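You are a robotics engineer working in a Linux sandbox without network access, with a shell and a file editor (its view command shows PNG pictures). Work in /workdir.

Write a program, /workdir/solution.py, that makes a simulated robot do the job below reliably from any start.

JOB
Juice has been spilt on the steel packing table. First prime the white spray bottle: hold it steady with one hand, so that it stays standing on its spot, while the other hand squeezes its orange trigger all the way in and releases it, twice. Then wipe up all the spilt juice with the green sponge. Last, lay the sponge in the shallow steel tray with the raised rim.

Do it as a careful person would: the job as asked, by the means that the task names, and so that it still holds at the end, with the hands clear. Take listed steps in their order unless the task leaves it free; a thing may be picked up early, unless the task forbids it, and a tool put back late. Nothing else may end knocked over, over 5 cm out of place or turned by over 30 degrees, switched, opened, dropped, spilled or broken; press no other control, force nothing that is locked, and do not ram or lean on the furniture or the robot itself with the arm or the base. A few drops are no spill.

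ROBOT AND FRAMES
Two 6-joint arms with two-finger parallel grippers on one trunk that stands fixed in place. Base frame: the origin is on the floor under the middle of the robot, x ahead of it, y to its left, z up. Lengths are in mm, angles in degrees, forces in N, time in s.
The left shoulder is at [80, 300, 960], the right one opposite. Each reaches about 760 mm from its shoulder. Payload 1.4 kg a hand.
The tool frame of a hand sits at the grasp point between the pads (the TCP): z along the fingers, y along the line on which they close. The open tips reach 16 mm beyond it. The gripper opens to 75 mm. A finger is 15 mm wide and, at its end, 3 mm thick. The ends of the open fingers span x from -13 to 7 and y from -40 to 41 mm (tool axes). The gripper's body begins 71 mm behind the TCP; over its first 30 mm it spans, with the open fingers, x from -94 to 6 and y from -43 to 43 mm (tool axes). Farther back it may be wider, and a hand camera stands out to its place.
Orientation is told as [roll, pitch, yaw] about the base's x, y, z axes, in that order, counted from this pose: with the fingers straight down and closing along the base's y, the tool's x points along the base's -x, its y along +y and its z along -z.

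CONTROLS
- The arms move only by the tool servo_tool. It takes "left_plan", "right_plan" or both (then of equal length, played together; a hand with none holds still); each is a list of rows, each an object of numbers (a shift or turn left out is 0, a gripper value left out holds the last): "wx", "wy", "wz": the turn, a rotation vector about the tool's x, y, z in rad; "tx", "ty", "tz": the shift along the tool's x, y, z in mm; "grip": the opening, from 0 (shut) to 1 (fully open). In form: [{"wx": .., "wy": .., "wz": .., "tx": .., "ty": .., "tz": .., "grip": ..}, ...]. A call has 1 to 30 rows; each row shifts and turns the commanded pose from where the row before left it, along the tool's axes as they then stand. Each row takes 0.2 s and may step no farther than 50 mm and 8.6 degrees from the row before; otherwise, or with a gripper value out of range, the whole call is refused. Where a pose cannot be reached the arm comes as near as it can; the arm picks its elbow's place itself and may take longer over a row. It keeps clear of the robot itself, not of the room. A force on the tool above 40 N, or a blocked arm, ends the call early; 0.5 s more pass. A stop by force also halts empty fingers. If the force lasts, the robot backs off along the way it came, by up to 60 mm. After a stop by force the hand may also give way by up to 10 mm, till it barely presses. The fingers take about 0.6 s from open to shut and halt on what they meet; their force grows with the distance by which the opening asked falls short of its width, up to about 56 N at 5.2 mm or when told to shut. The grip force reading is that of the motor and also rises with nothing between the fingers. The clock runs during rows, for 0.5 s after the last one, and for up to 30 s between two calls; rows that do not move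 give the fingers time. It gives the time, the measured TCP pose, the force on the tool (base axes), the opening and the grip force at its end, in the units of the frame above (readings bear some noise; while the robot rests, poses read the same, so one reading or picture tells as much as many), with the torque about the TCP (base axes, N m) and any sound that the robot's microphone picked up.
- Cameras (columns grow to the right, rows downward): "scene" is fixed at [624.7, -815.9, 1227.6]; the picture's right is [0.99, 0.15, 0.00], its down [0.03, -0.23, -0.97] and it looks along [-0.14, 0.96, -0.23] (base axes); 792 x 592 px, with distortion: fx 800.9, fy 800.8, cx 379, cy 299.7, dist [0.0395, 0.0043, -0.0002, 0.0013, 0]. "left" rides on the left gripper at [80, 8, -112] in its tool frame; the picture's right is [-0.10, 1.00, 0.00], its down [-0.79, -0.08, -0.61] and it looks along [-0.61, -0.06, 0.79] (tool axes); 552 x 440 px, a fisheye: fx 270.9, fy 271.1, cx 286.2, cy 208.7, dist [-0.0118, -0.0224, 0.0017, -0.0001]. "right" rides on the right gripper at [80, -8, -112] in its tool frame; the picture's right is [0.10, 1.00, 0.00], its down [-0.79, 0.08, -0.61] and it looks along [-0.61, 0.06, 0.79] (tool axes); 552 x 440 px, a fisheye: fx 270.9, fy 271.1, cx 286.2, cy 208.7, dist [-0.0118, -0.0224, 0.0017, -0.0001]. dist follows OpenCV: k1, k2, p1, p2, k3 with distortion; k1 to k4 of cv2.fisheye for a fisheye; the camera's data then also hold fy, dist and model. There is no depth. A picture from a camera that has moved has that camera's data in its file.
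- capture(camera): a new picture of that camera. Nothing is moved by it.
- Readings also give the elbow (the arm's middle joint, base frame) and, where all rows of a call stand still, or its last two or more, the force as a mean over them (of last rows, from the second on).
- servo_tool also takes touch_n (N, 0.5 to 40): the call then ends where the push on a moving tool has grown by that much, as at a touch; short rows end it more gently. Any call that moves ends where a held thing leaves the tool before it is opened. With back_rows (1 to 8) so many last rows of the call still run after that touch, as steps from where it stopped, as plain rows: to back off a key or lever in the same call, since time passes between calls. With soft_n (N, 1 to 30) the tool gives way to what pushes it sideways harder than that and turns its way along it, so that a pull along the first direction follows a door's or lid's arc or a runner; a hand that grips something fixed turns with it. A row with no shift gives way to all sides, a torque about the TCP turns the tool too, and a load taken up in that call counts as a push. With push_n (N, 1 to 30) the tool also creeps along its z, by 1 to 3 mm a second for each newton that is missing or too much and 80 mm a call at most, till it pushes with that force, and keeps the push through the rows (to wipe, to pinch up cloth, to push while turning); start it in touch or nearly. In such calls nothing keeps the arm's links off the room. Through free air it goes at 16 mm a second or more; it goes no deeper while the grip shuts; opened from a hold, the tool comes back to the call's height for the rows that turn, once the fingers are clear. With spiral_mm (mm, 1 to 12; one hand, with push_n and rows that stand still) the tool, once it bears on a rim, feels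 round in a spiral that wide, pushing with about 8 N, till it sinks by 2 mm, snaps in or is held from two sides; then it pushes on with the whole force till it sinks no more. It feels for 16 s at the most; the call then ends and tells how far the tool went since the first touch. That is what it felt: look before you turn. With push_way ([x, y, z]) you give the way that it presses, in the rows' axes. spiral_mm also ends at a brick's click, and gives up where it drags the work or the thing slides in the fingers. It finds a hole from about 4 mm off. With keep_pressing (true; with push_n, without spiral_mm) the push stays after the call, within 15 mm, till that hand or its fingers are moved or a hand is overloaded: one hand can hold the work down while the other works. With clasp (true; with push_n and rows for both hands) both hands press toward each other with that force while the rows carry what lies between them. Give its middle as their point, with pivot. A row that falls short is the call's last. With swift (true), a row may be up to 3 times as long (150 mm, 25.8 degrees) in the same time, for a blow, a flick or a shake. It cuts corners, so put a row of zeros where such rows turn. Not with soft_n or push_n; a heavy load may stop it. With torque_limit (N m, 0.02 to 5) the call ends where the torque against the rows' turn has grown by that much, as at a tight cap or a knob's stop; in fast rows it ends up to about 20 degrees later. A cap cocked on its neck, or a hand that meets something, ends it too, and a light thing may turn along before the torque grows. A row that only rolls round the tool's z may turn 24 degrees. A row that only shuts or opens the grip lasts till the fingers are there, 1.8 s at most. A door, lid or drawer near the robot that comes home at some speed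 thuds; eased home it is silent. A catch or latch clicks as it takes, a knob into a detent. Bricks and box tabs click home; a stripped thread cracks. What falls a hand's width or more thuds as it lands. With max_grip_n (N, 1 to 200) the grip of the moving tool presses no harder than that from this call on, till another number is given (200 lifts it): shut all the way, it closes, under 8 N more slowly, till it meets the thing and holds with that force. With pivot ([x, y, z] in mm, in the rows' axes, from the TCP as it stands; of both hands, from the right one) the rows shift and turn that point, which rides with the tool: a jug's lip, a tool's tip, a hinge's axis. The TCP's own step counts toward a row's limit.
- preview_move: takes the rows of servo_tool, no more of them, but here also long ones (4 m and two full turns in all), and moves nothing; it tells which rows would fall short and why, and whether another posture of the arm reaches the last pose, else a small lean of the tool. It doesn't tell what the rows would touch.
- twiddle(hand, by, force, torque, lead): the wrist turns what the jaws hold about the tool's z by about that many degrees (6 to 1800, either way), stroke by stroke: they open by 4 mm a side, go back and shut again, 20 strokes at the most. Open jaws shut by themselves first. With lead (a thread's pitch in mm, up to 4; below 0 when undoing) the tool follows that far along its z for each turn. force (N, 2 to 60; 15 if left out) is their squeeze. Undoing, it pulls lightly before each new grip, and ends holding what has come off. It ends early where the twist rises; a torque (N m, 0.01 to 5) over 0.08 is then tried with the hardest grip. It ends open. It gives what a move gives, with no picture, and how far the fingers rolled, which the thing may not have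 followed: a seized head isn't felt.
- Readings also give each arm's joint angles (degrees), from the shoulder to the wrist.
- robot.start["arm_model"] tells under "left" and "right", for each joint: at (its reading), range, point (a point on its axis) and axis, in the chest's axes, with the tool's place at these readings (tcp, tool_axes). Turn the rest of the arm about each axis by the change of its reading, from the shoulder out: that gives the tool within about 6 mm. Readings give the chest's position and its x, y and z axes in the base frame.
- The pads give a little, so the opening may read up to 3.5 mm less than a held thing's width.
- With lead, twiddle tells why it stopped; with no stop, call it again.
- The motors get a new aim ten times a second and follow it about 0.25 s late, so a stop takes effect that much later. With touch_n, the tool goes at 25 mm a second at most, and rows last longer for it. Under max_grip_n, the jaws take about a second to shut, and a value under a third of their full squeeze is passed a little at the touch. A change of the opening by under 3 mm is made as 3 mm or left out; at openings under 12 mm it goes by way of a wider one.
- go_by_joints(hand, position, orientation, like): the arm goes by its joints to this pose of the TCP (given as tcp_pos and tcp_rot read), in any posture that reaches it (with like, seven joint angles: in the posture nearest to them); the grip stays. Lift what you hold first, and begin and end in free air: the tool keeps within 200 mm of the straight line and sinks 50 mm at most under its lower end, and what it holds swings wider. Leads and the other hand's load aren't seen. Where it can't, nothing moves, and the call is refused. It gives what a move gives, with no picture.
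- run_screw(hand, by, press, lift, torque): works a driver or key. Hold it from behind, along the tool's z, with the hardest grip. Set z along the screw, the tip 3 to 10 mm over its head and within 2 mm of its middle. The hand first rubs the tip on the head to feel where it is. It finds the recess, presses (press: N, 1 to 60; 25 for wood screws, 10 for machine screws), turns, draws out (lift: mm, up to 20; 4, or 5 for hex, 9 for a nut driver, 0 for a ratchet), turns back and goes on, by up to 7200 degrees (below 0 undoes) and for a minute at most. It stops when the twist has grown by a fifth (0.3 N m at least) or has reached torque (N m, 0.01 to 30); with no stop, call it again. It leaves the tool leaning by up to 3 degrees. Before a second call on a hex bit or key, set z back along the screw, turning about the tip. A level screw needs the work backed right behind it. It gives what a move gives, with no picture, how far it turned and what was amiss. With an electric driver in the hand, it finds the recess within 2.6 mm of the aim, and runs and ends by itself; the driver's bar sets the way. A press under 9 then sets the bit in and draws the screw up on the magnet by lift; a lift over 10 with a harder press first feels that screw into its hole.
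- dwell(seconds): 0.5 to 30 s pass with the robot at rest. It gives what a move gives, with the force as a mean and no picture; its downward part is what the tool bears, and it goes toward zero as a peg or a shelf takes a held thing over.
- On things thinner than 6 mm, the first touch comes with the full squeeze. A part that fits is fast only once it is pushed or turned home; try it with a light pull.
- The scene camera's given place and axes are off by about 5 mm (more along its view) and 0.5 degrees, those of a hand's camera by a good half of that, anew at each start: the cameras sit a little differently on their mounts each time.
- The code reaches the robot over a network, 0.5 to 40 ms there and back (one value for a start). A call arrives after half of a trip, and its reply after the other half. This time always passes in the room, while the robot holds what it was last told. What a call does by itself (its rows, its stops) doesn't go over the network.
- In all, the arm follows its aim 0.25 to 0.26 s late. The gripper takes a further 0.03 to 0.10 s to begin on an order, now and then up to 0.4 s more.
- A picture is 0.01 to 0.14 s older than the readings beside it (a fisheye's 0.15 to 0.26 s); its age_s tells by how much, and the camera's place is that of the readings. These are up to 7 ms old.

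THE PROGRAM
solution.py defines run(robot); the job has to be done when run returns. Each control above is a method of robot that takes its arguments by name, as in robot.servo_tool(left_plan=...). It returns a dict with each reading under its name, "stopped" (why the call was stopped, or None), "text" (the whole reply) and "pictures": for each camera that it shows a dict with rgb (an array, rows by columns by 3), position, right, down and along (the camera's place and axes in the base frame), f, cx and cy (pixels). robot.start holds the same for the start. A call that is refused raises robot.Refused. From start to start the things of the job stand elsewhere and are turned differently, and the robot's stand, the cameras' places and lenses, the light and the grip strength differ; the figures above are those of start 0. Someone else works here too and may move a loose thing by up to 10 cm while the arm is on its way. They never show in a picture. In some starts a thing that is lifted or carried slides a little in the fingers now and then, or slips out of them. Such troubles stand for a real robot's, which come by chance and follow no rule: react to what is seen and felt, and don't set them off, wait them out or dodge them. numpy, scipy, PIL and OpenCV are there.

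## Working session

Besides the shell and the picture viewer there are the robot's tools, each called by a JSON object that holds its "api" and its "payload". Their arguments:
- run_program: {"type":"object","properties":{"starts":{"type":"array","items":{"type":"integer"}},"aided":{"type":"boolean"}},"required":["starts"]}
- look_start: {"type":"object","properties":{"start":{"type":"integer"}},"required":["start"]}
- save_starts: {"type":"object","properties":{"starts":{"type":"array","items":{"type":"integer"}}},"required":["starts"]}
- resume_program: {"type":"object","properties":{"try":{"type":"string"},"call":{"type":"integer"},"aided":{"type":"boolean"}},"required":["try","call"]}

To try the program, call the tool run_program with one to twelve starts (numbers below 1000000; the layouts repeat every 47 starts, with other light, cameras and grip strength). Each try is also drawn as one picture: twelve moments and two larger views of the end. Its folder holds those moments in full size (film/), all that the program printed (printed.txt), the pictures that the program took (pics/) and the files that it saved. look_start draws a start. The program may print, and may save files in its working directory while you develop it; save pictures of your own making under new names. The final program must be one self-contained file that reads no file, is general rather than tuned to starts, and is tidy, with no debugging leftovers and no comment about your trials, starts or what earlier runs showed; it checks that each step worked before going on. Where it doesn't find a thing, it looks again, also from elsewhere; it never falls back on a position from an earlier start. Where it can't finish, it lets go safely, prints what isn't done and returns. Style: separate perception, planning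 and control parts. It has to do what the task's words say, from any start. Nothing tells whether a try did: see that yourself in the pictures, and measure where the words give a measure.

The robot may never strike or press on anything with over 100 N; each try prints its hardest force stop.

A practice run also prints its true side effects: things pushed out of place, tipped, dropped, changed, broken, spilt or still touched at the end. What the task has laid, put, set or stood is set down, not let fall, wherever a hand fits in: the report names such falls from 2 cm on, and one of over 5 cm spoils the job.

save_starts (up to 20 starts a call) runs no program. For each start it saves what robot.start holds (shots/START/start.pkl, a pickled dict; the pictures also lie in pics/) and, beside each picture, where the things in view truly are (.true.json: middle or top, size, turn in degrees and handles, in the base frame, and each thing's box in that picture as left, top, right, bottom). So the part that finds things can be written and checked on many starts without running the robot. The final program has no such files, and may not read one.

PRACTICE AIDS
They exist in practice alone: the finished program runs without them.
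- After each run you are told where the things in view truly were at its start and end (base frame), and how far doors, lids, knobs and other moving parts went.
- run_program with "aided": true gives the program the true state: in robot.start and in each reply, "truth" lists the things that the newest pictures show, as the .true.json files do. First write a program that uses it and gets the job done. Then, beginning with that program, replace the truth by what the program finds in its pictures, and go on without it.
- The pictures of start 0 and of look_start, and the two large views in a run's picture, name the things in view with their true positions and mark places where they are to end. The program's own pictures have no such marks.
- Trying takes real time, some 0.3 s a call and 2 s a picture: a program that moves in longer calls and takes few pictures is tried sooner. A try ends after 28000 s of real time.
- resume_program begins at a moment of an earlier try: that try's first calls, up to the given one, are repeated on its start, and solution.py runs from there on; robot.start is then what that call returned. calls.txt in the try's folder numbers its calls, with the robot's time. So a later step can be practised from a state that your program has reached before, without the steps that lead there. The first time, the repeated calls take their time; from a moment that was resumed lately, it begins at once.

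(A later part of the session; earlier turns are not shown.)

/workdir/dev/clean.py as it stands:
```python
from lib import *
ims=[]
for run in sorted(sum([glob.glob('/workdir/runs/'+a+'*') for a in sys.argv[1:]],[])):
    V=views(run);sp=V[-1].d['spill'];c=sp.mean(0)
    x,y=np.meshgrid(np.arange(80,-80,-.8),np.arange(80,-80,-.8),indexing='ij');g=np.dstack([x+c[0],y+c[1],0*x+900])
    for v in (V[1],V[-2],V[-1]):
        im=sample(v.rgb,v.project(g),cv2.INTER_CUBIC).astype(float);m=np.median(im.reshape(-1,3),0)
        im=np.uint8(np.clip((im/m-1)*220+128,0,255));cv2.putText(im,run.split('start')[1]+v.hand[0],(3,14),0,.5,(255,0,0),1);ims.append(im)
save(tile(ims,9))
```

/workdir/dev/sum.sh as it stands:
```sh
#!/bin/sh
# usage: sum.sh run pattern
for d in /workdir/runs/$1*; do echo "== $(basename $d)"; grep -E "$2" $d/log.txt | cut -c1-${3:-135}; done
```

{"api": "run_program", "payload": {"starts": [93,146,142,73,221,197,201,207,209,211,218,204], "aided": true}}

```text
start 93: the program ran to its end; ended at 267 s after 166 calls; force stops 0; side effects: none; picture: runs/019_start93/film.png
truly, at the start (base frame, mm): spray bottle middle [608.0, 135.0, 1035.0], turned -85.0 degrees; third spray bottle trigger middle [605.0, 172.0, 1125.0], turned to -0.0 degrees (shut 0.0, open 20.0); sponge middle [480.0, 130.0, 915.0]; shallow steel tray middle [636.0, -176.0, 911.0], turned -4.0 degrees; label scale print button middle [596.0, -488.0, 919.0], slid to -0.0 (shut 0.0, open 3.0); label scale tare button middle [596.0, -522.0, 919.0], slid to -0.0 (shut 0.0, open 3.0); label scale middle [706.0, -430.0, 909.0], turned -90.0 degrees; label scale pan middle [730.0, -430.0, 929.0], slid to 0.2 (shut 0.0, open 9.0)
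truly, at the end (base frame, mm): spray bottle middle [607.0, 137.0, 1035.0], turned -84.0 degrees; third spray bottle trigger middle [603.0, 174.0, 1125.0], turned to -0.0 degrees (shut 0.0, open 20.0); sponge middle [635.0, -164.0, 919.0]; shallow steel tray middle [636.0, -176.0, 911.0], turned -4.0 degrees; bag sealer bar middle [763.0, 23.0, 1019.0], turned to 22.0 degrees (shut 0.0, open 22.0); label scale print button middle [596.0, -488.0, 919.0], slid to -0.0 (shut 0.0, open 3.0)
truly, parts that move: third spray bottle trigger turns from 0 (shut) to 20 (open) degrees: -0 at the start, -0 to 20 on the way, -0 at the end; label scale print button slides from 0 (shut) to 3 (open) mm: -0 at the start, -0 to -0 on the way, -0 at the end; label scale tare button slides from 0 (shut) to 3 (open) mm: -0 at the start, -0 to -0 on the way, -0 at the end; label scale pan slides from 0 (shut) to 9 (open) mm: 0.2 at the start, 0.2 to 0.2 on the way, 0.2 at the end; bag sealer bar turns from 0 (shut) to 22 (open) degrees: 22 at the start, 22 to 22 on the way, 22 at the end
Done.
cpu 63.6 calls 167

start 146: the program ran to its end; ended at 689 s after 476 calls; force stops 0; side effects: none; picture: runs/019_start146/film.png
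truly, at the start (base frame, mm): spray bottle middle [665.0, 195.0, 1035.0], turned 146.0 degrees; third spray bottle trigger middle [696.0, 174.0, 1125.0], turned to -0.0 degrees (shut 0.0, open 20.0); sponge middle [530.0, 180.0, 915.0]; shallow steel tray middle [576.0, -115.0, 911.0], turned 1.0 degrees; label scale print button middle [594.0, -438.0, 919.0], slid to -0.0 (shut 0.0, open 3.0); label scale tare button middle [594.0, -472.0, 919.0], slid to -0.0 (shut 0.0, open 3.0); label scale middle [704.0, -380.0, 909.0], turned -90.0 degrees; label scale pan middle [728.0, -380.0, 929.0], slid to 0.2 (shut 0.0, open 9.0); rye loaf middle [537.0, -650.0, 937.0], turned 20.0 degrees
truly, at the end (base frame, mm): spray bottle middle [671.0, 201.0, 1035.0], turned 146.0 degrees; third spray bottle trigger middle [701.0, 181.0, 1125.0], turned to -0.0 degrees (shut 0.0, open 20.0); sponge middle [580.0, -111.0, 919.0]; shallow steel tray middle [576.0, -115.0, 911.0], turned 1.0 degrees; label scale print button middle [594.0, -438.0, 919.0], slid to -0.0 (shut 0.0, open 3.0); label scale tare button middle [594.0, -472.0, 919.0], slid to -0.0 (shut 0.0, open 3.0); label scale middle [704.0, -380.0, 909.0], turned -90.0 degrees; label scale pan middle [728.0, -380.0, 929.0], slid to 0.2 (shut 0.0, open 9.0)
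truly, parts that move: third spray bottle trigger turns from 0 (shut) to 20 (open) degrees: -0 at the start, -0 to 20 on the way, -0 at the end; label scale print button slides from 0 (shut) to 3 (open) mm: -0 at the start, -0 to -0 on the way, -0 at the end; label scale tare button slides from 0 (shut) to 3 (open) mm: -0 at the start, -0 to -0 on the way, -0 at the end; label scale pan slides from 0 (shut) to 9 (open) mm: 0.2 at the start, 0.2 to 0.2 on the way, 0.2 at the end; bag sealer bar turns from 0 (shut) to 22 (open) degrees: 22 at the start, 22 to 22 on the way, 22 at the end; stopcock turns from 90 (shut) to 0 (open) degrees: 0 at the start, 0 to 0 on the way, 0 at the end
wiping up the juice: some juice is left
wiping up the juice: some juice is left
wiping up the juice: some juice is left
wiping up the juice: some juice is left
wiping up the juice: some juice is left
wiping up the juice: some juice is left
Not done: wiping up the juice
cpu 150.7 calls 477

start 142: the program ran to its end; ended at 485 s after 341 calls; force stops 0; side effects: none; picture: runs/019_start142/film.png
truly, at the start (base frame, mm): spray bottle middle [821.0, 216.0, 1035.0], turned -172.0 degrees; third spray bottle trigger middle [858.0, 222.0, 1125.0], turned to -0.0 degrees (shut 0.0, open 20.0); sponge middle [480.0, 130.0, 915.0]; shallow steel tray middle [549.0, -190.0, 911.0], turned 176.0 degrees; label scale print button middle [606.0, -488.0, 919.0], slid to -0.0 (shut 0.0, open 3.0); label scale tare button middle [606.0, -522.0, 919.0], slid to -0.0 (shut 0.0, open 3.0); label scale middle [716.0, -430.0, 909.0], turned -90.0 degrees
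truly, at the end (base frame, mm): spray bottle middle [824.0, 210.0, 1035.0], turned 174.0 degrees; third spray bottle trigger middle [861.0, 207.0, 1125.0], turned to -0.0 degrees (shut 0.0, open 20.0); sponge middle [551.0, -191.0, 919.0]; shallow steel tray middle [549.0, -190.0, 911.0], turned 177.0 degrees; bag sealer bar middle [763.0, 23.0, 1019.0], turned to 22.0 degrees (shut 0.0, open 22.0); label scale print button middle [606.0, -488.0, 919.0], slid to -0.0 (shut 0.0, open 3.0)
truly, parts that move: third spray bottle trigger turns from 0 (shut) to 20 (open) degrees: -0 at the start, -0 to 20 on the way, -0 at the end; label scale print button slides from 0 (shut) to 3 (open) mm: -0 at the start, -0 to -0 on the way, -0 at the end; label scale tare button slides from 0 (shut) to 3 (open) mm: -0 at the start, -0 to -0 on the way, -0 at the end; bag sealer bar turns from 0 (shut) to 22 (open) degrees: 22 at the start, 22 to 22 on the way, 22 at the end; stopcock turns from 90 (shut) to 0 (open) degrees: 0 at the start, 0 to 0 on the way, 0 at the end; label scale pan slides from 0 (shut) to 9 (open) mm: 0.2 at the start, 0.2 to 0.2 on the way, 0.2 at the end
priming the bottle: no way was found for both hands to get at the bottle
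Done.
cpu 104.5 calls 342

start 73: the program ran to its end; ended at 610 s after 430 calls; force stops 0; side effects: none; picture: runs/019_start73/film.png
truly, at the start (base frame, mm): spray bottle middle [753.0, 169.0, 1035.0], turned -105.0 degrees; third spray bottle trigger middle [762.0, 205.0, 1125.0], turned to -0.0 degrees (shut 0.0, open 20.0); sponge middle [530.0, 130.0, 915.0]; shallow steel tray middle [564.0, -195.0, 911.0], turned 86.0 degrees; label scale print button middle [582.0, -488.0, 919.0], slid to -0.0 (shut 0.0, open 3.0); label scale tare button middle [582.0, -522.0, 919.0], slid to -0.0 (shut 0.0, open 3.0); label scale middle [692.0, -430.0, 909.0], turned -90.0 degrees; label scale pan middle [716.0, -430.0, 929.0], slid to 0.2 (shut 0.0, open 9.0); rye loaf middle [525.0, -700.0, 937.0], turned 20.0 degrees
truly, at the end (base frame, mm): spray bottle middle [754.0, 162.0, 1035.0], turned -107.0 degrees; third spray bottle trigger middle [764.0, 198.0, 1125.0], turned to -0.0 degrees (shut 0.0, open 20.0); sponge middle [568.0, -190.0, 919.0]; shallow steel tray middle [564.0, -195.0, 911.0], turned 86.0 degrees; label scale print button middle [582.0, -488.0, 919.0], slid to -0.0 (shut 0.0, open 3.0); label scale tare button middle [582.0, -522.0, 919.0], slid to -0.0 (shut 0.0, open 3.0)
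truly, parts that move: third spray bottle trigger turns from 0 (shut) to 20 (open) degrees: -0 at the start, -0 to 20 on the way, -0 at the end; label scale print button slides from 0 (shut) to 3 (open) mm: -0 at the start, -0 to -0 on the way, -0 at the end; label scale tare button slides from 0 (shut) to 3 (open) mm: -0 at the start, -0 to -0 on the way, -0 at the end; label scale pan slides from 0 (shut) to 9 (open) mm: 0.2 at the start, 0.2 to 0.2 on the way, 0.2 at the end; bag sealer bar turns from 0 (shut) to 22 (open) degrees: 22 at the start, 22 to 22 on the way, 22 at the end; stopcock turns from 90 (shut) to 0 (open) degrees: 0 at the start, 0 to 0 on the way, 0 at the end
wiping up the juice: some juice is left
wiping up the juice: some juice is left
Done.
cpu 126.5 calls 431

start 221: the program ran to its end; ended at 406 s after 266 calls; force stops 0; side effects: none; picture: runs/019_start221/film.png
truly, at the start (base frame, mm): spray bottle middle [725.0, 170.0, 1035.0], turned 44.0 degrees; third spray bottle trigger middle [699.0, 145.0, 1125.0], turned to -0.0 degrees (shut 0.0, open 20.0); sponge middle [530.0, 130.0, 915.0]; shallow steel tray middle [542.0, -183.0, 911.0], turned 18.0 degrees; label scale print button middle [617.0, -514.0, 919.0], slid to -0.0 (shut 0.0, open 3.0); label scale tare button middle [617.0, -548.0, 919.0], slid to -0.0 (shut 0.0, open 3.0)
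truly, at the end (base frame, mm): spray bottle middle [722.0, 174.0, 1035.0], turned 57.0 degrees; third spray bottle trigger middle [702.0, 144.0, 1125.0], turned to -0.0 degrees (shut 0.0, open 20.0); sponge middle [544.0, -180.0, 919.0]; shallow steel tray middle [542.0, -183.0, 911.0], turned 18.0 degrees; label scale print button middle [617.0, -514.0, 919.0], slid to -0.0 (shut 0.0, open 3.0)
truly, parts that move: third spray bottle trigger turns from 0 (shut) to 20 (open) degrees: -0 at the start, -0 to 20 on the way, -0 at the end; label scale print button slides from 0 (shut) to 3 (open) mm: -0 at the start, -0 to -0 on the way, -0 at the end; label scale tare button slides from 0 (shut) to 3 (open) mm: -0 at the start, -0 to -0 on the way, -0 at the end; bag sealer bar turns from 0 (shut) to 22 (open) degrees: 22 at the start, 22 to 22 on the way, 22 at the end; stopcock turns from 90 (shut) to 0 (open) degrees: 0 at the start, 0 to 0 on the way, 0 at the end; label scale pan slides from 0 (shut) to 9 (open) mm: 0.2 at the start, 0.2 to 0.2 on the way, 0.2 at the end
wiping up the juice: some juice is left
Done.
cpu 89.2 calls 267

start 197: the program ran to its end; ended at 378 s after 248 calls; force stops 0; side effects: none; picture: runs/019_start197/film.png
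truly, at the start (base frame, mm): spray bottle middle [738.0, 58.0, 1035.0], turned 9.0 degrees; third spray bottle trigger middle [701.0, 52.0, 1125.0], turned to -0.0 degrees (shut 0.0, open 20.0); sponge middle [530.0, 80.0, 915.0]; shallow steel tray middle [586.0, -220.0, 911.0], turned -180.0 degrees; label scale print button middle [651.0, -538.0, 919.0], slid to -0.0 (shut 0.0, open 3.0); label scale tare button middle [651.0, -572.0, 919.0], slid to -0.0 (shut 0.0, open 3.0); label scale middle [761.0, -480.0, 909.0], turned -90.0 degrees; label scale pan middle [785.0, -480.0, 929.0], slid to 0.2 (shut 0.0, open 9.0)
truly, at the end (base frame, mm): spray bottle middle [733.0, 46.0, 1035.0], turned 18.0 degrees; third spray bottle trigger middle [698.0, 35.0, 1125.0], turned to -0.0 degrees (shut 0.0, open 20.0); sponge middle [588.0, -218.0, 919.0]; shallow steel tray middle [586.0, -220.0, 911.0], turned 180.0 degrees
truly, parts that move: third spray bottle trigger turns from 0 (shut) to 20 (open) degrees: -0 at the start, -0 to 20 on the way, -0 at the end; label scale print button slides from 0 (shut) to 3 (open) mm: -0 at the start, -0 to -0 on the way, -0 at the end; label scale tare button slides from 0 (shut) to 3 (open) mm: -0 at the start, -0 to -0 on the way, -0 at the end; label scale pan slides from 0 (shut) to 9 (open) mm: 0.2 at the start, 0.2 to 0.2 on the way, 0.2 at the end; bag sealer bar turns from 0 (shut) to 22 (open) degrees: 22 at the start, 22 to 22 on the way, 22 at the end; stopcock turns from 90 (shut) to 0 (open) degrees: 0 at the start, 0 to 0 on the way, 0 at the end
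leaving the bottle on its spot: the bottle is not in the hand
Done.
cpu 86.3 calls 249

start 201: the program ran to its end; ended at 375 s after 252 calls; force stops 0; side effects: none; picture: runs/019_start201/film.png
truly, at the start (base frame, mm): spray bottle middle [667.0, 178.0, 1035.0], turned -84.0 degrees; third spray bottle trigger middle [663.0, 215.0, 1125.0], turned to -0.0 degrees (shut 0.0, open 20.0); sponge middle [530.0, 130.0, 915.0]; shallow steel tray middle [680.0, -205.0, 911.0], turned 3.0 degrees; label scale print button middle [662.0, -488.0, 919.0], slid to -0.0 (shut 0.0, open 3.0); label scale tare button middle [662.0, -522.0, 919.0], slid to -0.0 (shut 0.0, open 3.0); label scale middle [772.0, -430.0, 909.0], turned -90.0 degrees; label scale pan middle [796.0, -430.0, 929.0], slid to 0.2 (shut 0.0, open 9.0)
truly, at the end (base frame, mm): spray bottle middle [669.0, 175.0, 1035.0], turned -85.0 degrees; third spray bottle trigger middle [666.0, 211.0, 1125.0], turned to -0.0 degrees (shut 0.0, open 20.0); sponge middle [666.0, -203.0, 919.0]; shallow steel tray middle [680.0, -205.0, 911.0], turned 3.0 degrees
truly, parts that move: third spray bottle trigger turns from 0 (shut) to 20 (open) degrees: -0 at the start, -0 to 20 on the way, -0 at the end; label scale print button slides from 0 (shut) to 3 (open) mm: -0 at the start, -0 to -0 on the way, -0 at the end; label scale tare button slides from 0 (shut) to 3 (open) mm: -0 at the start, -0 to -0 on the way, -0 at the end; label scale pan slides from 0 (shut) to 9 (open) mm: 0.2 at the start, 0.2 to 0.2 on the way, 0.2 at the end; bag sealer bar turns from 0 (shut) to 22 (open) degrees: 22 at the start, 22 to 22 on the way, 22 at the end; stopcock turns from 90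 (shut) to 0 (open) degrees: 0 at the start, 0 to 0 on the way, 0 at the end
Done.
cpu 82.2 calls 253

start 207: the program ran to its end; ended at 384 s after 260 calls; force stops 0; side effects: none; picture: runs/019_start207/film.png
truly, at the start (base frame, mm): spray bottle middle [653.0, 205.0, 1035.0], turned 166.0 degrees; third spray bottle trigger middle [689.0, 196.0, 1125.0], turned to -0.0 degrees (shut 0.0, open 20.0); sponge middle [530.0, 130.0, 915.0]; shallow steel tray middle [589.0, -210.0, 911.0], turned -172.0 degrees; label scale print button middle [585.0, -488.0, 919.0], slid to -0.0 (shut 0.0, open 3.0); label scale tare button middle [585.0, -522.0, 919.0], slid to -0.0 (shut 0.0, open 3.0); label scale middle [695.0, -430.0, 909.0], turned -90.0 degrees; label scale pan middle [719.0, -430.0, 929.0], slid to 0.2 (shut 0.0, open 9.0); rye loaf middle [528.0, -700.0, 937.0], turned 20.0 degrees
truly, at the end (base frame, mm): spray bottle middle [647.0, 212.0, 1035.0], turned 166.0 degrees; third spray bottle trigger middle [683.0, 204.0, 1125.0], turned to -0.0 degrees (shut 0.0, open 20.0); sponge middle [588.0, -207.0, 919.0]; shallow steel tray middle [589.0, -210.0, 911.0], turned -172.0 degrees; label scale print button middle [585.0, -488.0, 919.0], slid to -0.0 (shut 0.0, open 3.0)
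truly, parts that move: third spray bottle trigger turns from 0 (shut) to 20 (open) degrees: -0 at the start, -0 to 20 on the way, -0 at the end; label scale print button slides from 0 (shut) to 3 (open) mm: -0 at the start, -0 to -0 on the way, -0 at the end; label scale tare button slides from 0 (shut) to 3 (open) mm: -0 at the start, -0 to -0 on the way, -0 at the end; label scale pan slides from 0 (shut) to 9 (open) mm: 0.2 at the start, 0.2 to 0.2 on the way, 0.2 at the end; bag sealer bar turns from 0 (shut) to 22 (open) degrees: 22 at the start, 22 to 22 on the way, 22 at the end; stopcock turns from 90 (shut) to 0 (open) degrees: 0 at the start, 0 to 0 on the way, 0 at the end
Done.
cpu 82.3 calls 261

start 209: the program ran to its end; ended at 358 s after 238 calls; force stops 0; side effects: none; picture: runs/019_start209/film.png
truly, at the start (base frame, mm): spray bottle middle [615.0, 215.0, 1035.0], turned -166.0 degrees; third spray bottle trigger middle [651.0, 223.0, 1125.0], turned to -0.0 degrees (shut 0.0, open 20.0); sponge middle [480.0, 130.0, 915.0]; shallow steel tray middle [600.0, -203.0, 911.0], turned -108.0 degrees; label scale print button middle [567.0, -521.0, 919.0], slid to -0.0 (shut 0.0, open 3.0); label scale tare button middle [567.0, -555.0, 919.0], slid to -0.0 (shut 0.0, open 3.0); label scale middle [677.0, -463.0, 909.0], turned -90.0 degrees; label scale pan middle [701.0, -463.0, 929.0], slid to 0.2 (shut 0.0, open 9.0)
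truly, at the end (base frame, mm): spray bottle middle [615.0, 216.0, 1035.0], turned -166.0 degrees; third spray bottle trigger middle [651.0, 225.0, 1125.0], turned to -0.0 degrees (shut 0.0, open 20.0); sponge middle [610.0, -194.0, 919.0]; shallow steel tray middle [600.0, -203.0, 911.0], turned -108.0 degrees; bag sealer bar middle [763.0, 23.0, 1019.0], turned to 22.0 degrees (shut 0.0, open 22.0); label scale print button middle [567.0, -521.0, 919.0], slid to -0.0 (shut 0.0, open 3.0)
truly, parts that move: third spray bottle trigger turns from 0 (shut) to 20 (open) degrees: -0 at the start, -0 to 20 on the way, -0 at the end; label scale print button slides from 0 (shut) to 3 (open) mm: -0 at the start, -0 to -0 on the way, -0 at the end; label scale tare button slides from 0 (shut) to 3 (open) mm: -0 at the start, -0 to -0 on the way, -0 at the end; label scale pan slides from 0 (shut) to 9 (open) mm: 0.2 at the start, 0.2 to 0.2 on the way, 0.2 at the end; bag sealer bar turns from 0 (shut) to 22 (open) degrees: 22 at the start, 22 to 22 on the way, 22 at the end; stopcock turns from 90 (shut) to 0 (open) degrees: 0 at the start, 0 to 0 on the way, 0 at the end
Done.
cpu 82.8 calls 239

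start 211: the program ran to its end; ended at 315 s after 209 calls; force stops 0; side effects: none; picture: runs/019_start211/film.png
truly, at the start (base frame, mm): spray bottle middle [585.0, 192.0, 1035.0], turned 162.0 degrees; third spray bottle trigger middle [620.0, 181.0, 1125.0], turned to -0.0 degrees (shut 0.0, open 20.0); sponge middle [430.0, 130.0, 915.0]; shallow steel tray middle [574.0, -184.0, 911.0], turned 162.0 degrees; label scale print button middle [555.0, -488.0, 919.0], slid to -0.0 (shut 0.0, open 3.0); label scale tare button middle [555.0, -522.0, 919.0], slid to -0.0 (shut 0.0, open 3.0); label scale middle [665.0, -430.0, 909.0], turned -90.0 degrees; label scale pan middle [689.0, -430.0, 929.0], slid to 0.2 (shut 0.0, open 9.0); bag sealer bar middle [713.0, 23.0, 1019.0], turned to 22.0 degrees (shut 0.0, open 22.0); rye loaf middle [498.0, -700.0, 937.0], turned 20.0 degrees
truly, at the end (base frame, mm): spray bottle middle [587.0, 188.0, 1035.0], turned 161.0 degrees; third spray bottle trigger middle [622.0, 176.0, 1125.0], turned to -0.0 degrees (shut 0.0, open 20.0); sponge middle [574.0, -186.0, 919.0]; shallow steel tray middle [574.0, -184.0, 911.0], turned 162.0 degrees; bag sealer bar middle [713.0, 23.0, 1019.0], turned to 22.0 degrees (shut 0.0, open 22.0); label scale print button middle [555.0, -488.0, 919.0], slid to -0.0 (shut 0.0, open 3.0); label scale tare button middle [555.0, -522.0, 919.0], slid to -0.0 (shut 0.0, open 3.0); label scale middle [665.0, -430.0, 909.0], turned -90.0 degrees; label scale pan middle [689.0, -430.0, 929.0], slid to 0.2 (shut 0.0, open 9.0)
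truly, parts that move: third spray bottle trigger turns from 0 (shut) to 20 (open) degrees: -0 at the start, -0 to 20 on the way, -0 at the end; label scale print button slides from 0 (shut) to 3 (open) mm: -0 at the start, -0 to -0 on the way, -0 at the end; label scale tare button slides from 0 (shut) to 3 (open) mm: -0 at the start, -0 to -0 on the way, -0 at the end; label scale pan slides from 0 (shut) to 9 (open) mm: 0.2 at the start, 0.2 to 0.2 on the way, 0.2 at the end; bag sealer bar turns from 0 (shut) to 22 (open) degrees: 22 at the start, 22 to 22 on the way, 22 at the end; stopcock turns from 90 (shut) to 0 (open) degrees: 0 at the start, 0 to 0 on the way, 0 at the end
wiping up the juice: some juice is left
Done.
cpu 86.6 calls 210

start 218: the program ran to its end; ended at 716 s after 444 calls; force stops 0; side effects: table spray tipped; table spray was pushed out of place; bake sponge was laid on the spill, not wiped over it; picture: runs/019_start218/film.png
truly, at the start (base frame, mm): spray bottle middle [748.0, 112.0, 1035.0], turned 73.0 degrees; third spray bottle trigger middle [737.0, 77.0, 1125.0], turned to -0.0 degrees (shut 0.0, open 20.0); sponge middle [530.0, 180.0, 915.0]; shallow steel tray middle [667.0, -137.0, 911.0], turned -7.0 degrees; label scale print button middle [617.0, -468.0, 919.0], slid to -0.0 (shut 0.0, open 3.0); label scale tare button middle [617.0, -502.0, 919.0], slid to -0.0 (shut 0.0, open 3.0); label scale middle [727.0, -410.0, 909.0], turned -90.0 degrees; label scale pan middle [751.0, -410.0, 929.0], slid to 0.2 (shut 0.0, open 9.0); rye loaf middle [560.0, -680.0, 937.0], turned 20.0 degrees
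truly, at the end (base frame, mm): spray bottle middle [588.0, 220.0, 929.0], turned 60.0 degrees; third spray bottle trigger middle [491.0, 232.0, 933.0], turned to -0.0 degrees (shut 0.0, open 20.0); sponge middle [507.0, 201.0, 918.0]; shallow steel tray middle [667.0, -137.0, 911.0], turned -7.0 degrees
truly, parts that move: third spray bottle trigger turns from 0 (shut) to 20 (open) degrees: -0 at the start, -0 to 20 on the way, -0 at the end; label scale print button slides from 0 (shut) to 3 (open) mm: -0 at the start, -0 to -0 on the way, -0 at the end; label scale tare button slides from 0 (shut) to 3 (open) mm: -0 at the start, -0 to -0 on the way, -0 at the end; label scale pan slides from 0 (shut) to 9 (open) mm: 0.2 at the start, 0.2 to 0.2 on the way, 0.2 at the end; bag sealer bar turns from 0 (shut) to 22 (open) degrees: 22 at the start, 22 to 22 on the way, 22 at the end; stopcock turns from 90 (shut) to 0 (open) degrees: 0 at the start, 0 to 0 on the way, 0 at the end
leaving the bottle on its spot: the bottle is not in the hand
leaving the bottle on its spot: the bottle is not in the hand
leaving the bottle on its spot: not found: bottle
leaving the bottle on its spot: not found: bottle
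leaving the bottle on its spot: not found: bottle
leaving the bottle on its spot: not found: bottle
wiping up the juice: not found: sponge
wiping up the juice: not found: sponge
wiping up the juice: not found: sponge
wiping up the juice: not found: sponge
wiping up the juice: not found: sponge
wiping up the juice: not found: sponge
laying the sponge in the tray: not found: sponge
laying the sponge in the tray: not found: sponge
laying the sponge in the tray: the sponge is not where it was
laying the sponge in the tray: not found: sponge
laying the sponge in the tray: the sponge is not where it was
laying the sponge in the tray: not found: sponge
Not done: leaving the bottle on its spot, wiping up the juice, laying the sponge in the tray
cpu 235.4 calls 445

start 204: the program ran to its end; ended at 264 s after 172 calls; force stops 0; side effects: none; picture: runs/019_start204/film.png
truly, at the start (base frame, mm): spray bottle middle [623.0, 99.0, 1035.0], turned 161.0 degrees; third spray bottle trigger middle [658.0, 87.0, 1125.0], turned to -0.0 degrees (shut 0.0, open 20.0); sponge middle [480.0, 130.0, 915.0]; shallow steel tray middle [633.0, -199.0, 911.0], turned -168.0 degrees; label scale print button middle [593.0, -488.0, 919.0], slid to -0.0 (shut 0.0, open 3.0); label scale tare button middle [593.0, -522.0, 919.0], slid to -0.0 (shut 0.0, open 3.0); label scale middle [703.0, -430.0, 909.0], turned -90.0 degrees; label scale pan middle [727.0, -430.0, 929.0], slid to 0.2 (shut 0.0, open 9.0)
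truly, at the end (base frame, mm): spray bottle middle [622.0, 96.0, 1035.0], turned 160.0 degrees; third spray bottle trigger middle [657.0, 84.0, 1125.0], turned to -0.0 degrees (shut 0.0, open 20.0); sponge middle [642.0, -198.0, 919.0]; shallow steel tray middle [633.0, -199.0, 911.0], turned -168.0 degrees; label scale print button middle [593.0, -488.0, 919.0], slid to -0.0 (shut 0.0, open 3.0); bag sealer bar middle [763.0, 23.0, 1019.0], turned to 22.0 degrees (shut 0.0, open 22.0)
truly, parts that move: third spray bottle trigger turns from 0 (shut) to 20 (open) degrees: -0 at the start, -0 to 20 on the way, -0 at the end; label scale print button slides from 0 (shut) to 3 (open) mm: -0 at the start, -0 to -0 on the way, -0 at the end; label scale tare button slides from 0 (shut) to 3 (open) mm: -0 at the start, -0 to -0 on the way, -0 at the end; label scale pan slides from 0 (shut) to 9 (open) mm: 0.2 at the start, 0.2 to 0.2 on the way, 0.2 at the end; bag sealer bar turns from 0 (shut) to 22 (open) degrees: 22 at the start, 22 to 22 on the way, 22 at the end; stopcock turns from 90 (shut) to 0 (open) degrees: 0 at the start, 0 to 0 on the way, 0 at the end
Done.
cpu 65.7 calls 173
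```

```bash
cd /workdir/dev && export OMP_NUM_THREADS=1 OPENBLAS_NUM_THREADS=1; ./sum.sh 019_start218 "plan|carry|hold|TRUTH|SETBACK|astray|stop" 130 | head -42; ./sum.sh 019_start197 "carry|hold|TRUTH (low|rel)|SETBACK|astray|stop" 130; ./sum.sh 019_start146 "grasp|pressed|wiped|inspect|tray" 100 | head -40; python3 clean.py 019
```

```text
== 019_start218
10 23s plan 9.83 right az-170 dip0 r0 z120 | az90 dip-16 r6 z200
10 23s carry left az100 dip-12 r0 z185 [-16.    0.  -44.8]
34 66s hold 27.59 30.2 32.6
48 81s TRUTH carried True 915 w30.2 [ 749.  111. 1042.] yaw 73.0 tilt 0 foot 906.0 trig -0.0
50 83s TRUTH carried True 915 w30.2 [ 745.  109. 1042.] yaw 61.0 tilt 0 foot 907.0 trig -0.0
53 86s TRUTH carried True 916 w30.2 [ 743.  110. 1046.] yaw 50.0 tilt 1 foot 910.0 trig -0.0
58 90s TRUTH carried True 915 w30.2 [ 740.  112. 1045.] yaw 39.0 tilt 1 foot 909.0 trig -0.0
61 93s TRUTH carried True 920 w30.2 [ 735.  112. 1049.] yaw 28.0 tilt 1 foot 913.0 trig -0.0
63 98s TRUTH lowered bottle [ 732.  110. 1036.] yaw 27.0 tilt 1 foot 900.0 trig -0.0
68 103s TRUTH released [ 729.  111. 1035.] yaw 27.0 tilt 0 foot 900.0 trig -0.0
72 110s plan 7.94 right az-170 dip0 r0 z120 | az90 dip-16 r6 z200
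90 136s hold 49.3 49.7 16.2
124 171s servo stop left stopped in row 1 (left hand): the held thing left the tool; the commanded pose is now the measured one []
127 173s TRUTH squeezed [ 729.  112. 1035.] yaw 29.0 tilt 0 foot 900.0 trig 20.0
139 186s TRUTH squeezed [ 731.  113. 1035.] yaw 31.0 tilt 0 foot 900.0 trig 20.0
147 200s TRUTH lowered bottle [ 740.  118. 1035.] yaw 33.0 tilt 0 foot 900.0 trig -0.0
154 210s astray 7.55 39.81
154 210s carry left az100 dip0 r0 z165 [ 0.   0.  39.6]
179 243s hold 48.21 44.6 33.3
188 254s SETBACK leaving the bottle on its spot the bottle is not in the hand
194 265s astray 6.8 28.76
194 265s carry left az100 dip0 r0 z165 [ 0.   0.  28.6]
216 295s hold 48.21 46.8 33.5
226 304s SETBACK leaving the bottle on its spot the bottle is not in the hand
240 337s SETBACK leaving the bottle on its spot not found: bottle
252 370s SETBACK leaving the bottle on its spot not found: bottle
264 404s SETBACK leaving the bottle on its spot not found: bottle
276 441s SETBACK leaving the bottle on its spot not found: bottle
288 467s SETBACK wiping up the juice not found: sponge
300 486s SETBACK wiping up the juice not found: sponge
312 506s SETBACK wiping up the juice not found: sponge
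324 524s SETBACK wiping up the juice not found: sponge
336 542s SETBACK wiping up the juice not found: sponge
348 560s SETBACK wiping up the juice not found: sponge
360 578s SETBACK laying the sponge in the tray not found: sponge
372 596s SETBACK laying the sponge in the tray not found: sponge
401 640s SETBACK laying the sponge in the tray the sponge is not where it was
414 660s SETBACK laying the sponge in the tray not found: sponge
431 693s SETBACK laying the sponge in the tray the sponge is not where it was
444 715s SETBACK laying the sponge in the tray not found: sponge
== 019_start197
10 23s carry left az120 dip0 r0 z150 [ 0.   0.  29.8]
35 69s hold 61.35 60.0 30.4
46 84s TRUTH lowered bottle [ 737.   46. 1035.] yaw 33.0 tilt 1 foot 900.0 trig -0.0
50 88s TRUTH released [ 735.   48. 1035.] yaw 33.0 tilt 0 foot 900.0 trig -0.0
79 127s hold 24.8 23.8 21.1
120 170s servo stop left stopped in row 1 (left hand): the held thing left the tool; the commanded pose is now the measured one []
131 186s TRUTH lowered bottle [ 735.   48. 1035.] yaw 33.0 tilt 0 foot 900.0 trig -0.0
138 196s astray 8.13 25.16
138 196s carry left az110 dip-12 r0 z163 [  0.    0.  -17.1]
161 228s hold 48.01 48.4 29.4
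169 237s SETBACK leaving the bottle on its spot the bottle is not in the hand
175 248s astray 9.71 11.52
214 318s TRUTH lowered sponge [535. -12. 918.] 934.0
241 367s TRUTH lowered sponge [ 587. -218.  920.] 935.0
== 019_start146
6 8s tray 0.36413383 [ 570. -116.] -1.0
133 188s astray 6.81 74.2
185 256s astray 7.62 1.33
189 267s tray 0.3487709 [ 566. -117.] -1.0
189 267s inspect [1560, 1346] [1.0, 0.99] 0
189 267s sponge grasp left [  0.8   0.   -0.7 -13.    0.   22.3]
216 306s pressed -0.83 [-0.5, 0.7, 3.8] 36
219 320s wiped [3.  5.8 0.5] [-8.1, 7.2, 1.0] 7.6
235 337s tray 0.34050038 [ 566. -114.] 1.5
235 337s inspect [0, 0] [0.7, 0.65] 54
237 337s tray 0.3368577 [ 567. -114.] 0.0
237 337s inspect [0, 0] [0.7, 0.66] 51
237 337s sponge grasp left [ 0.6  0.  -0.8 -3.   0.  23.5]
256 377s pressed 3.53 [5.1, -4.1, 3.3] 14
257 381s wiped [6.9 6.6 4.6] [-6.4, 5.2, -0.2] 8.2
272 398s tray 0.35807768 [ 566. -115.] -1.0
272 398s inspect [0, 0] [0.66, 0.67] 89
274 398s tray 0.368339 [ 565. -114.] 1.0
274 398s inspect [0, 0] [0.66, 0.65] 95
274 398s sponge grasp left [ 0.7  0.  -0.7 -3.   0.  22.8]
294 434s pressed 0.61 [8.5, -6.5, 3.4] 14
295 437s wiped [2.5 5.4 0.9] [-8.0, 6.8, -0.8] 7.7
311 455s tray 0.36390367 [ 564. -115.] 0.0
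311 455s inspect [0, 0] [0.72, 0.78] 53
313 455s tray 0.35506842 [ 564. -114.] -179.5
313 455s inspect [0, 0] [0.72, 0.75] 64
313 455s sponge grasp left [ 0.7  0.  -0.7 -3.   0.  22.8]
336 491s pressed 2.17 [5.2, -4.5, 4.3] 14
337 495s wiped [6.3 8.9 3.3] [-6.0, 6.2, 0.5] 8.9
353 513s tray 0.36751866 [ 565. -114.] -1.0
353 513s inspect [0, 0] [0.67, 0.74] 87
355 513s tray 0.37378487 [ 566. -114.] 1.0
355 513s inspect [0, 0] [0.67, 0.75] 78
355 513s sponge grasp left [ 0.6  0.  -0.8 -3.   0.  23.5]
378 550s pressed 1.91 [3.1, -2.8, 3.6] 25
380 557s wiped [5.8 7.8 2.2] [-6.3, 5.4, -0.7] 7.7
397 576s tray 0.35199153 [ 565. -114.] -1.0
397 576s inspect [0, 0] [0.64, 0.72] 96
399 576s tray 0.35645705 [ 565. -114.] -1.0
```

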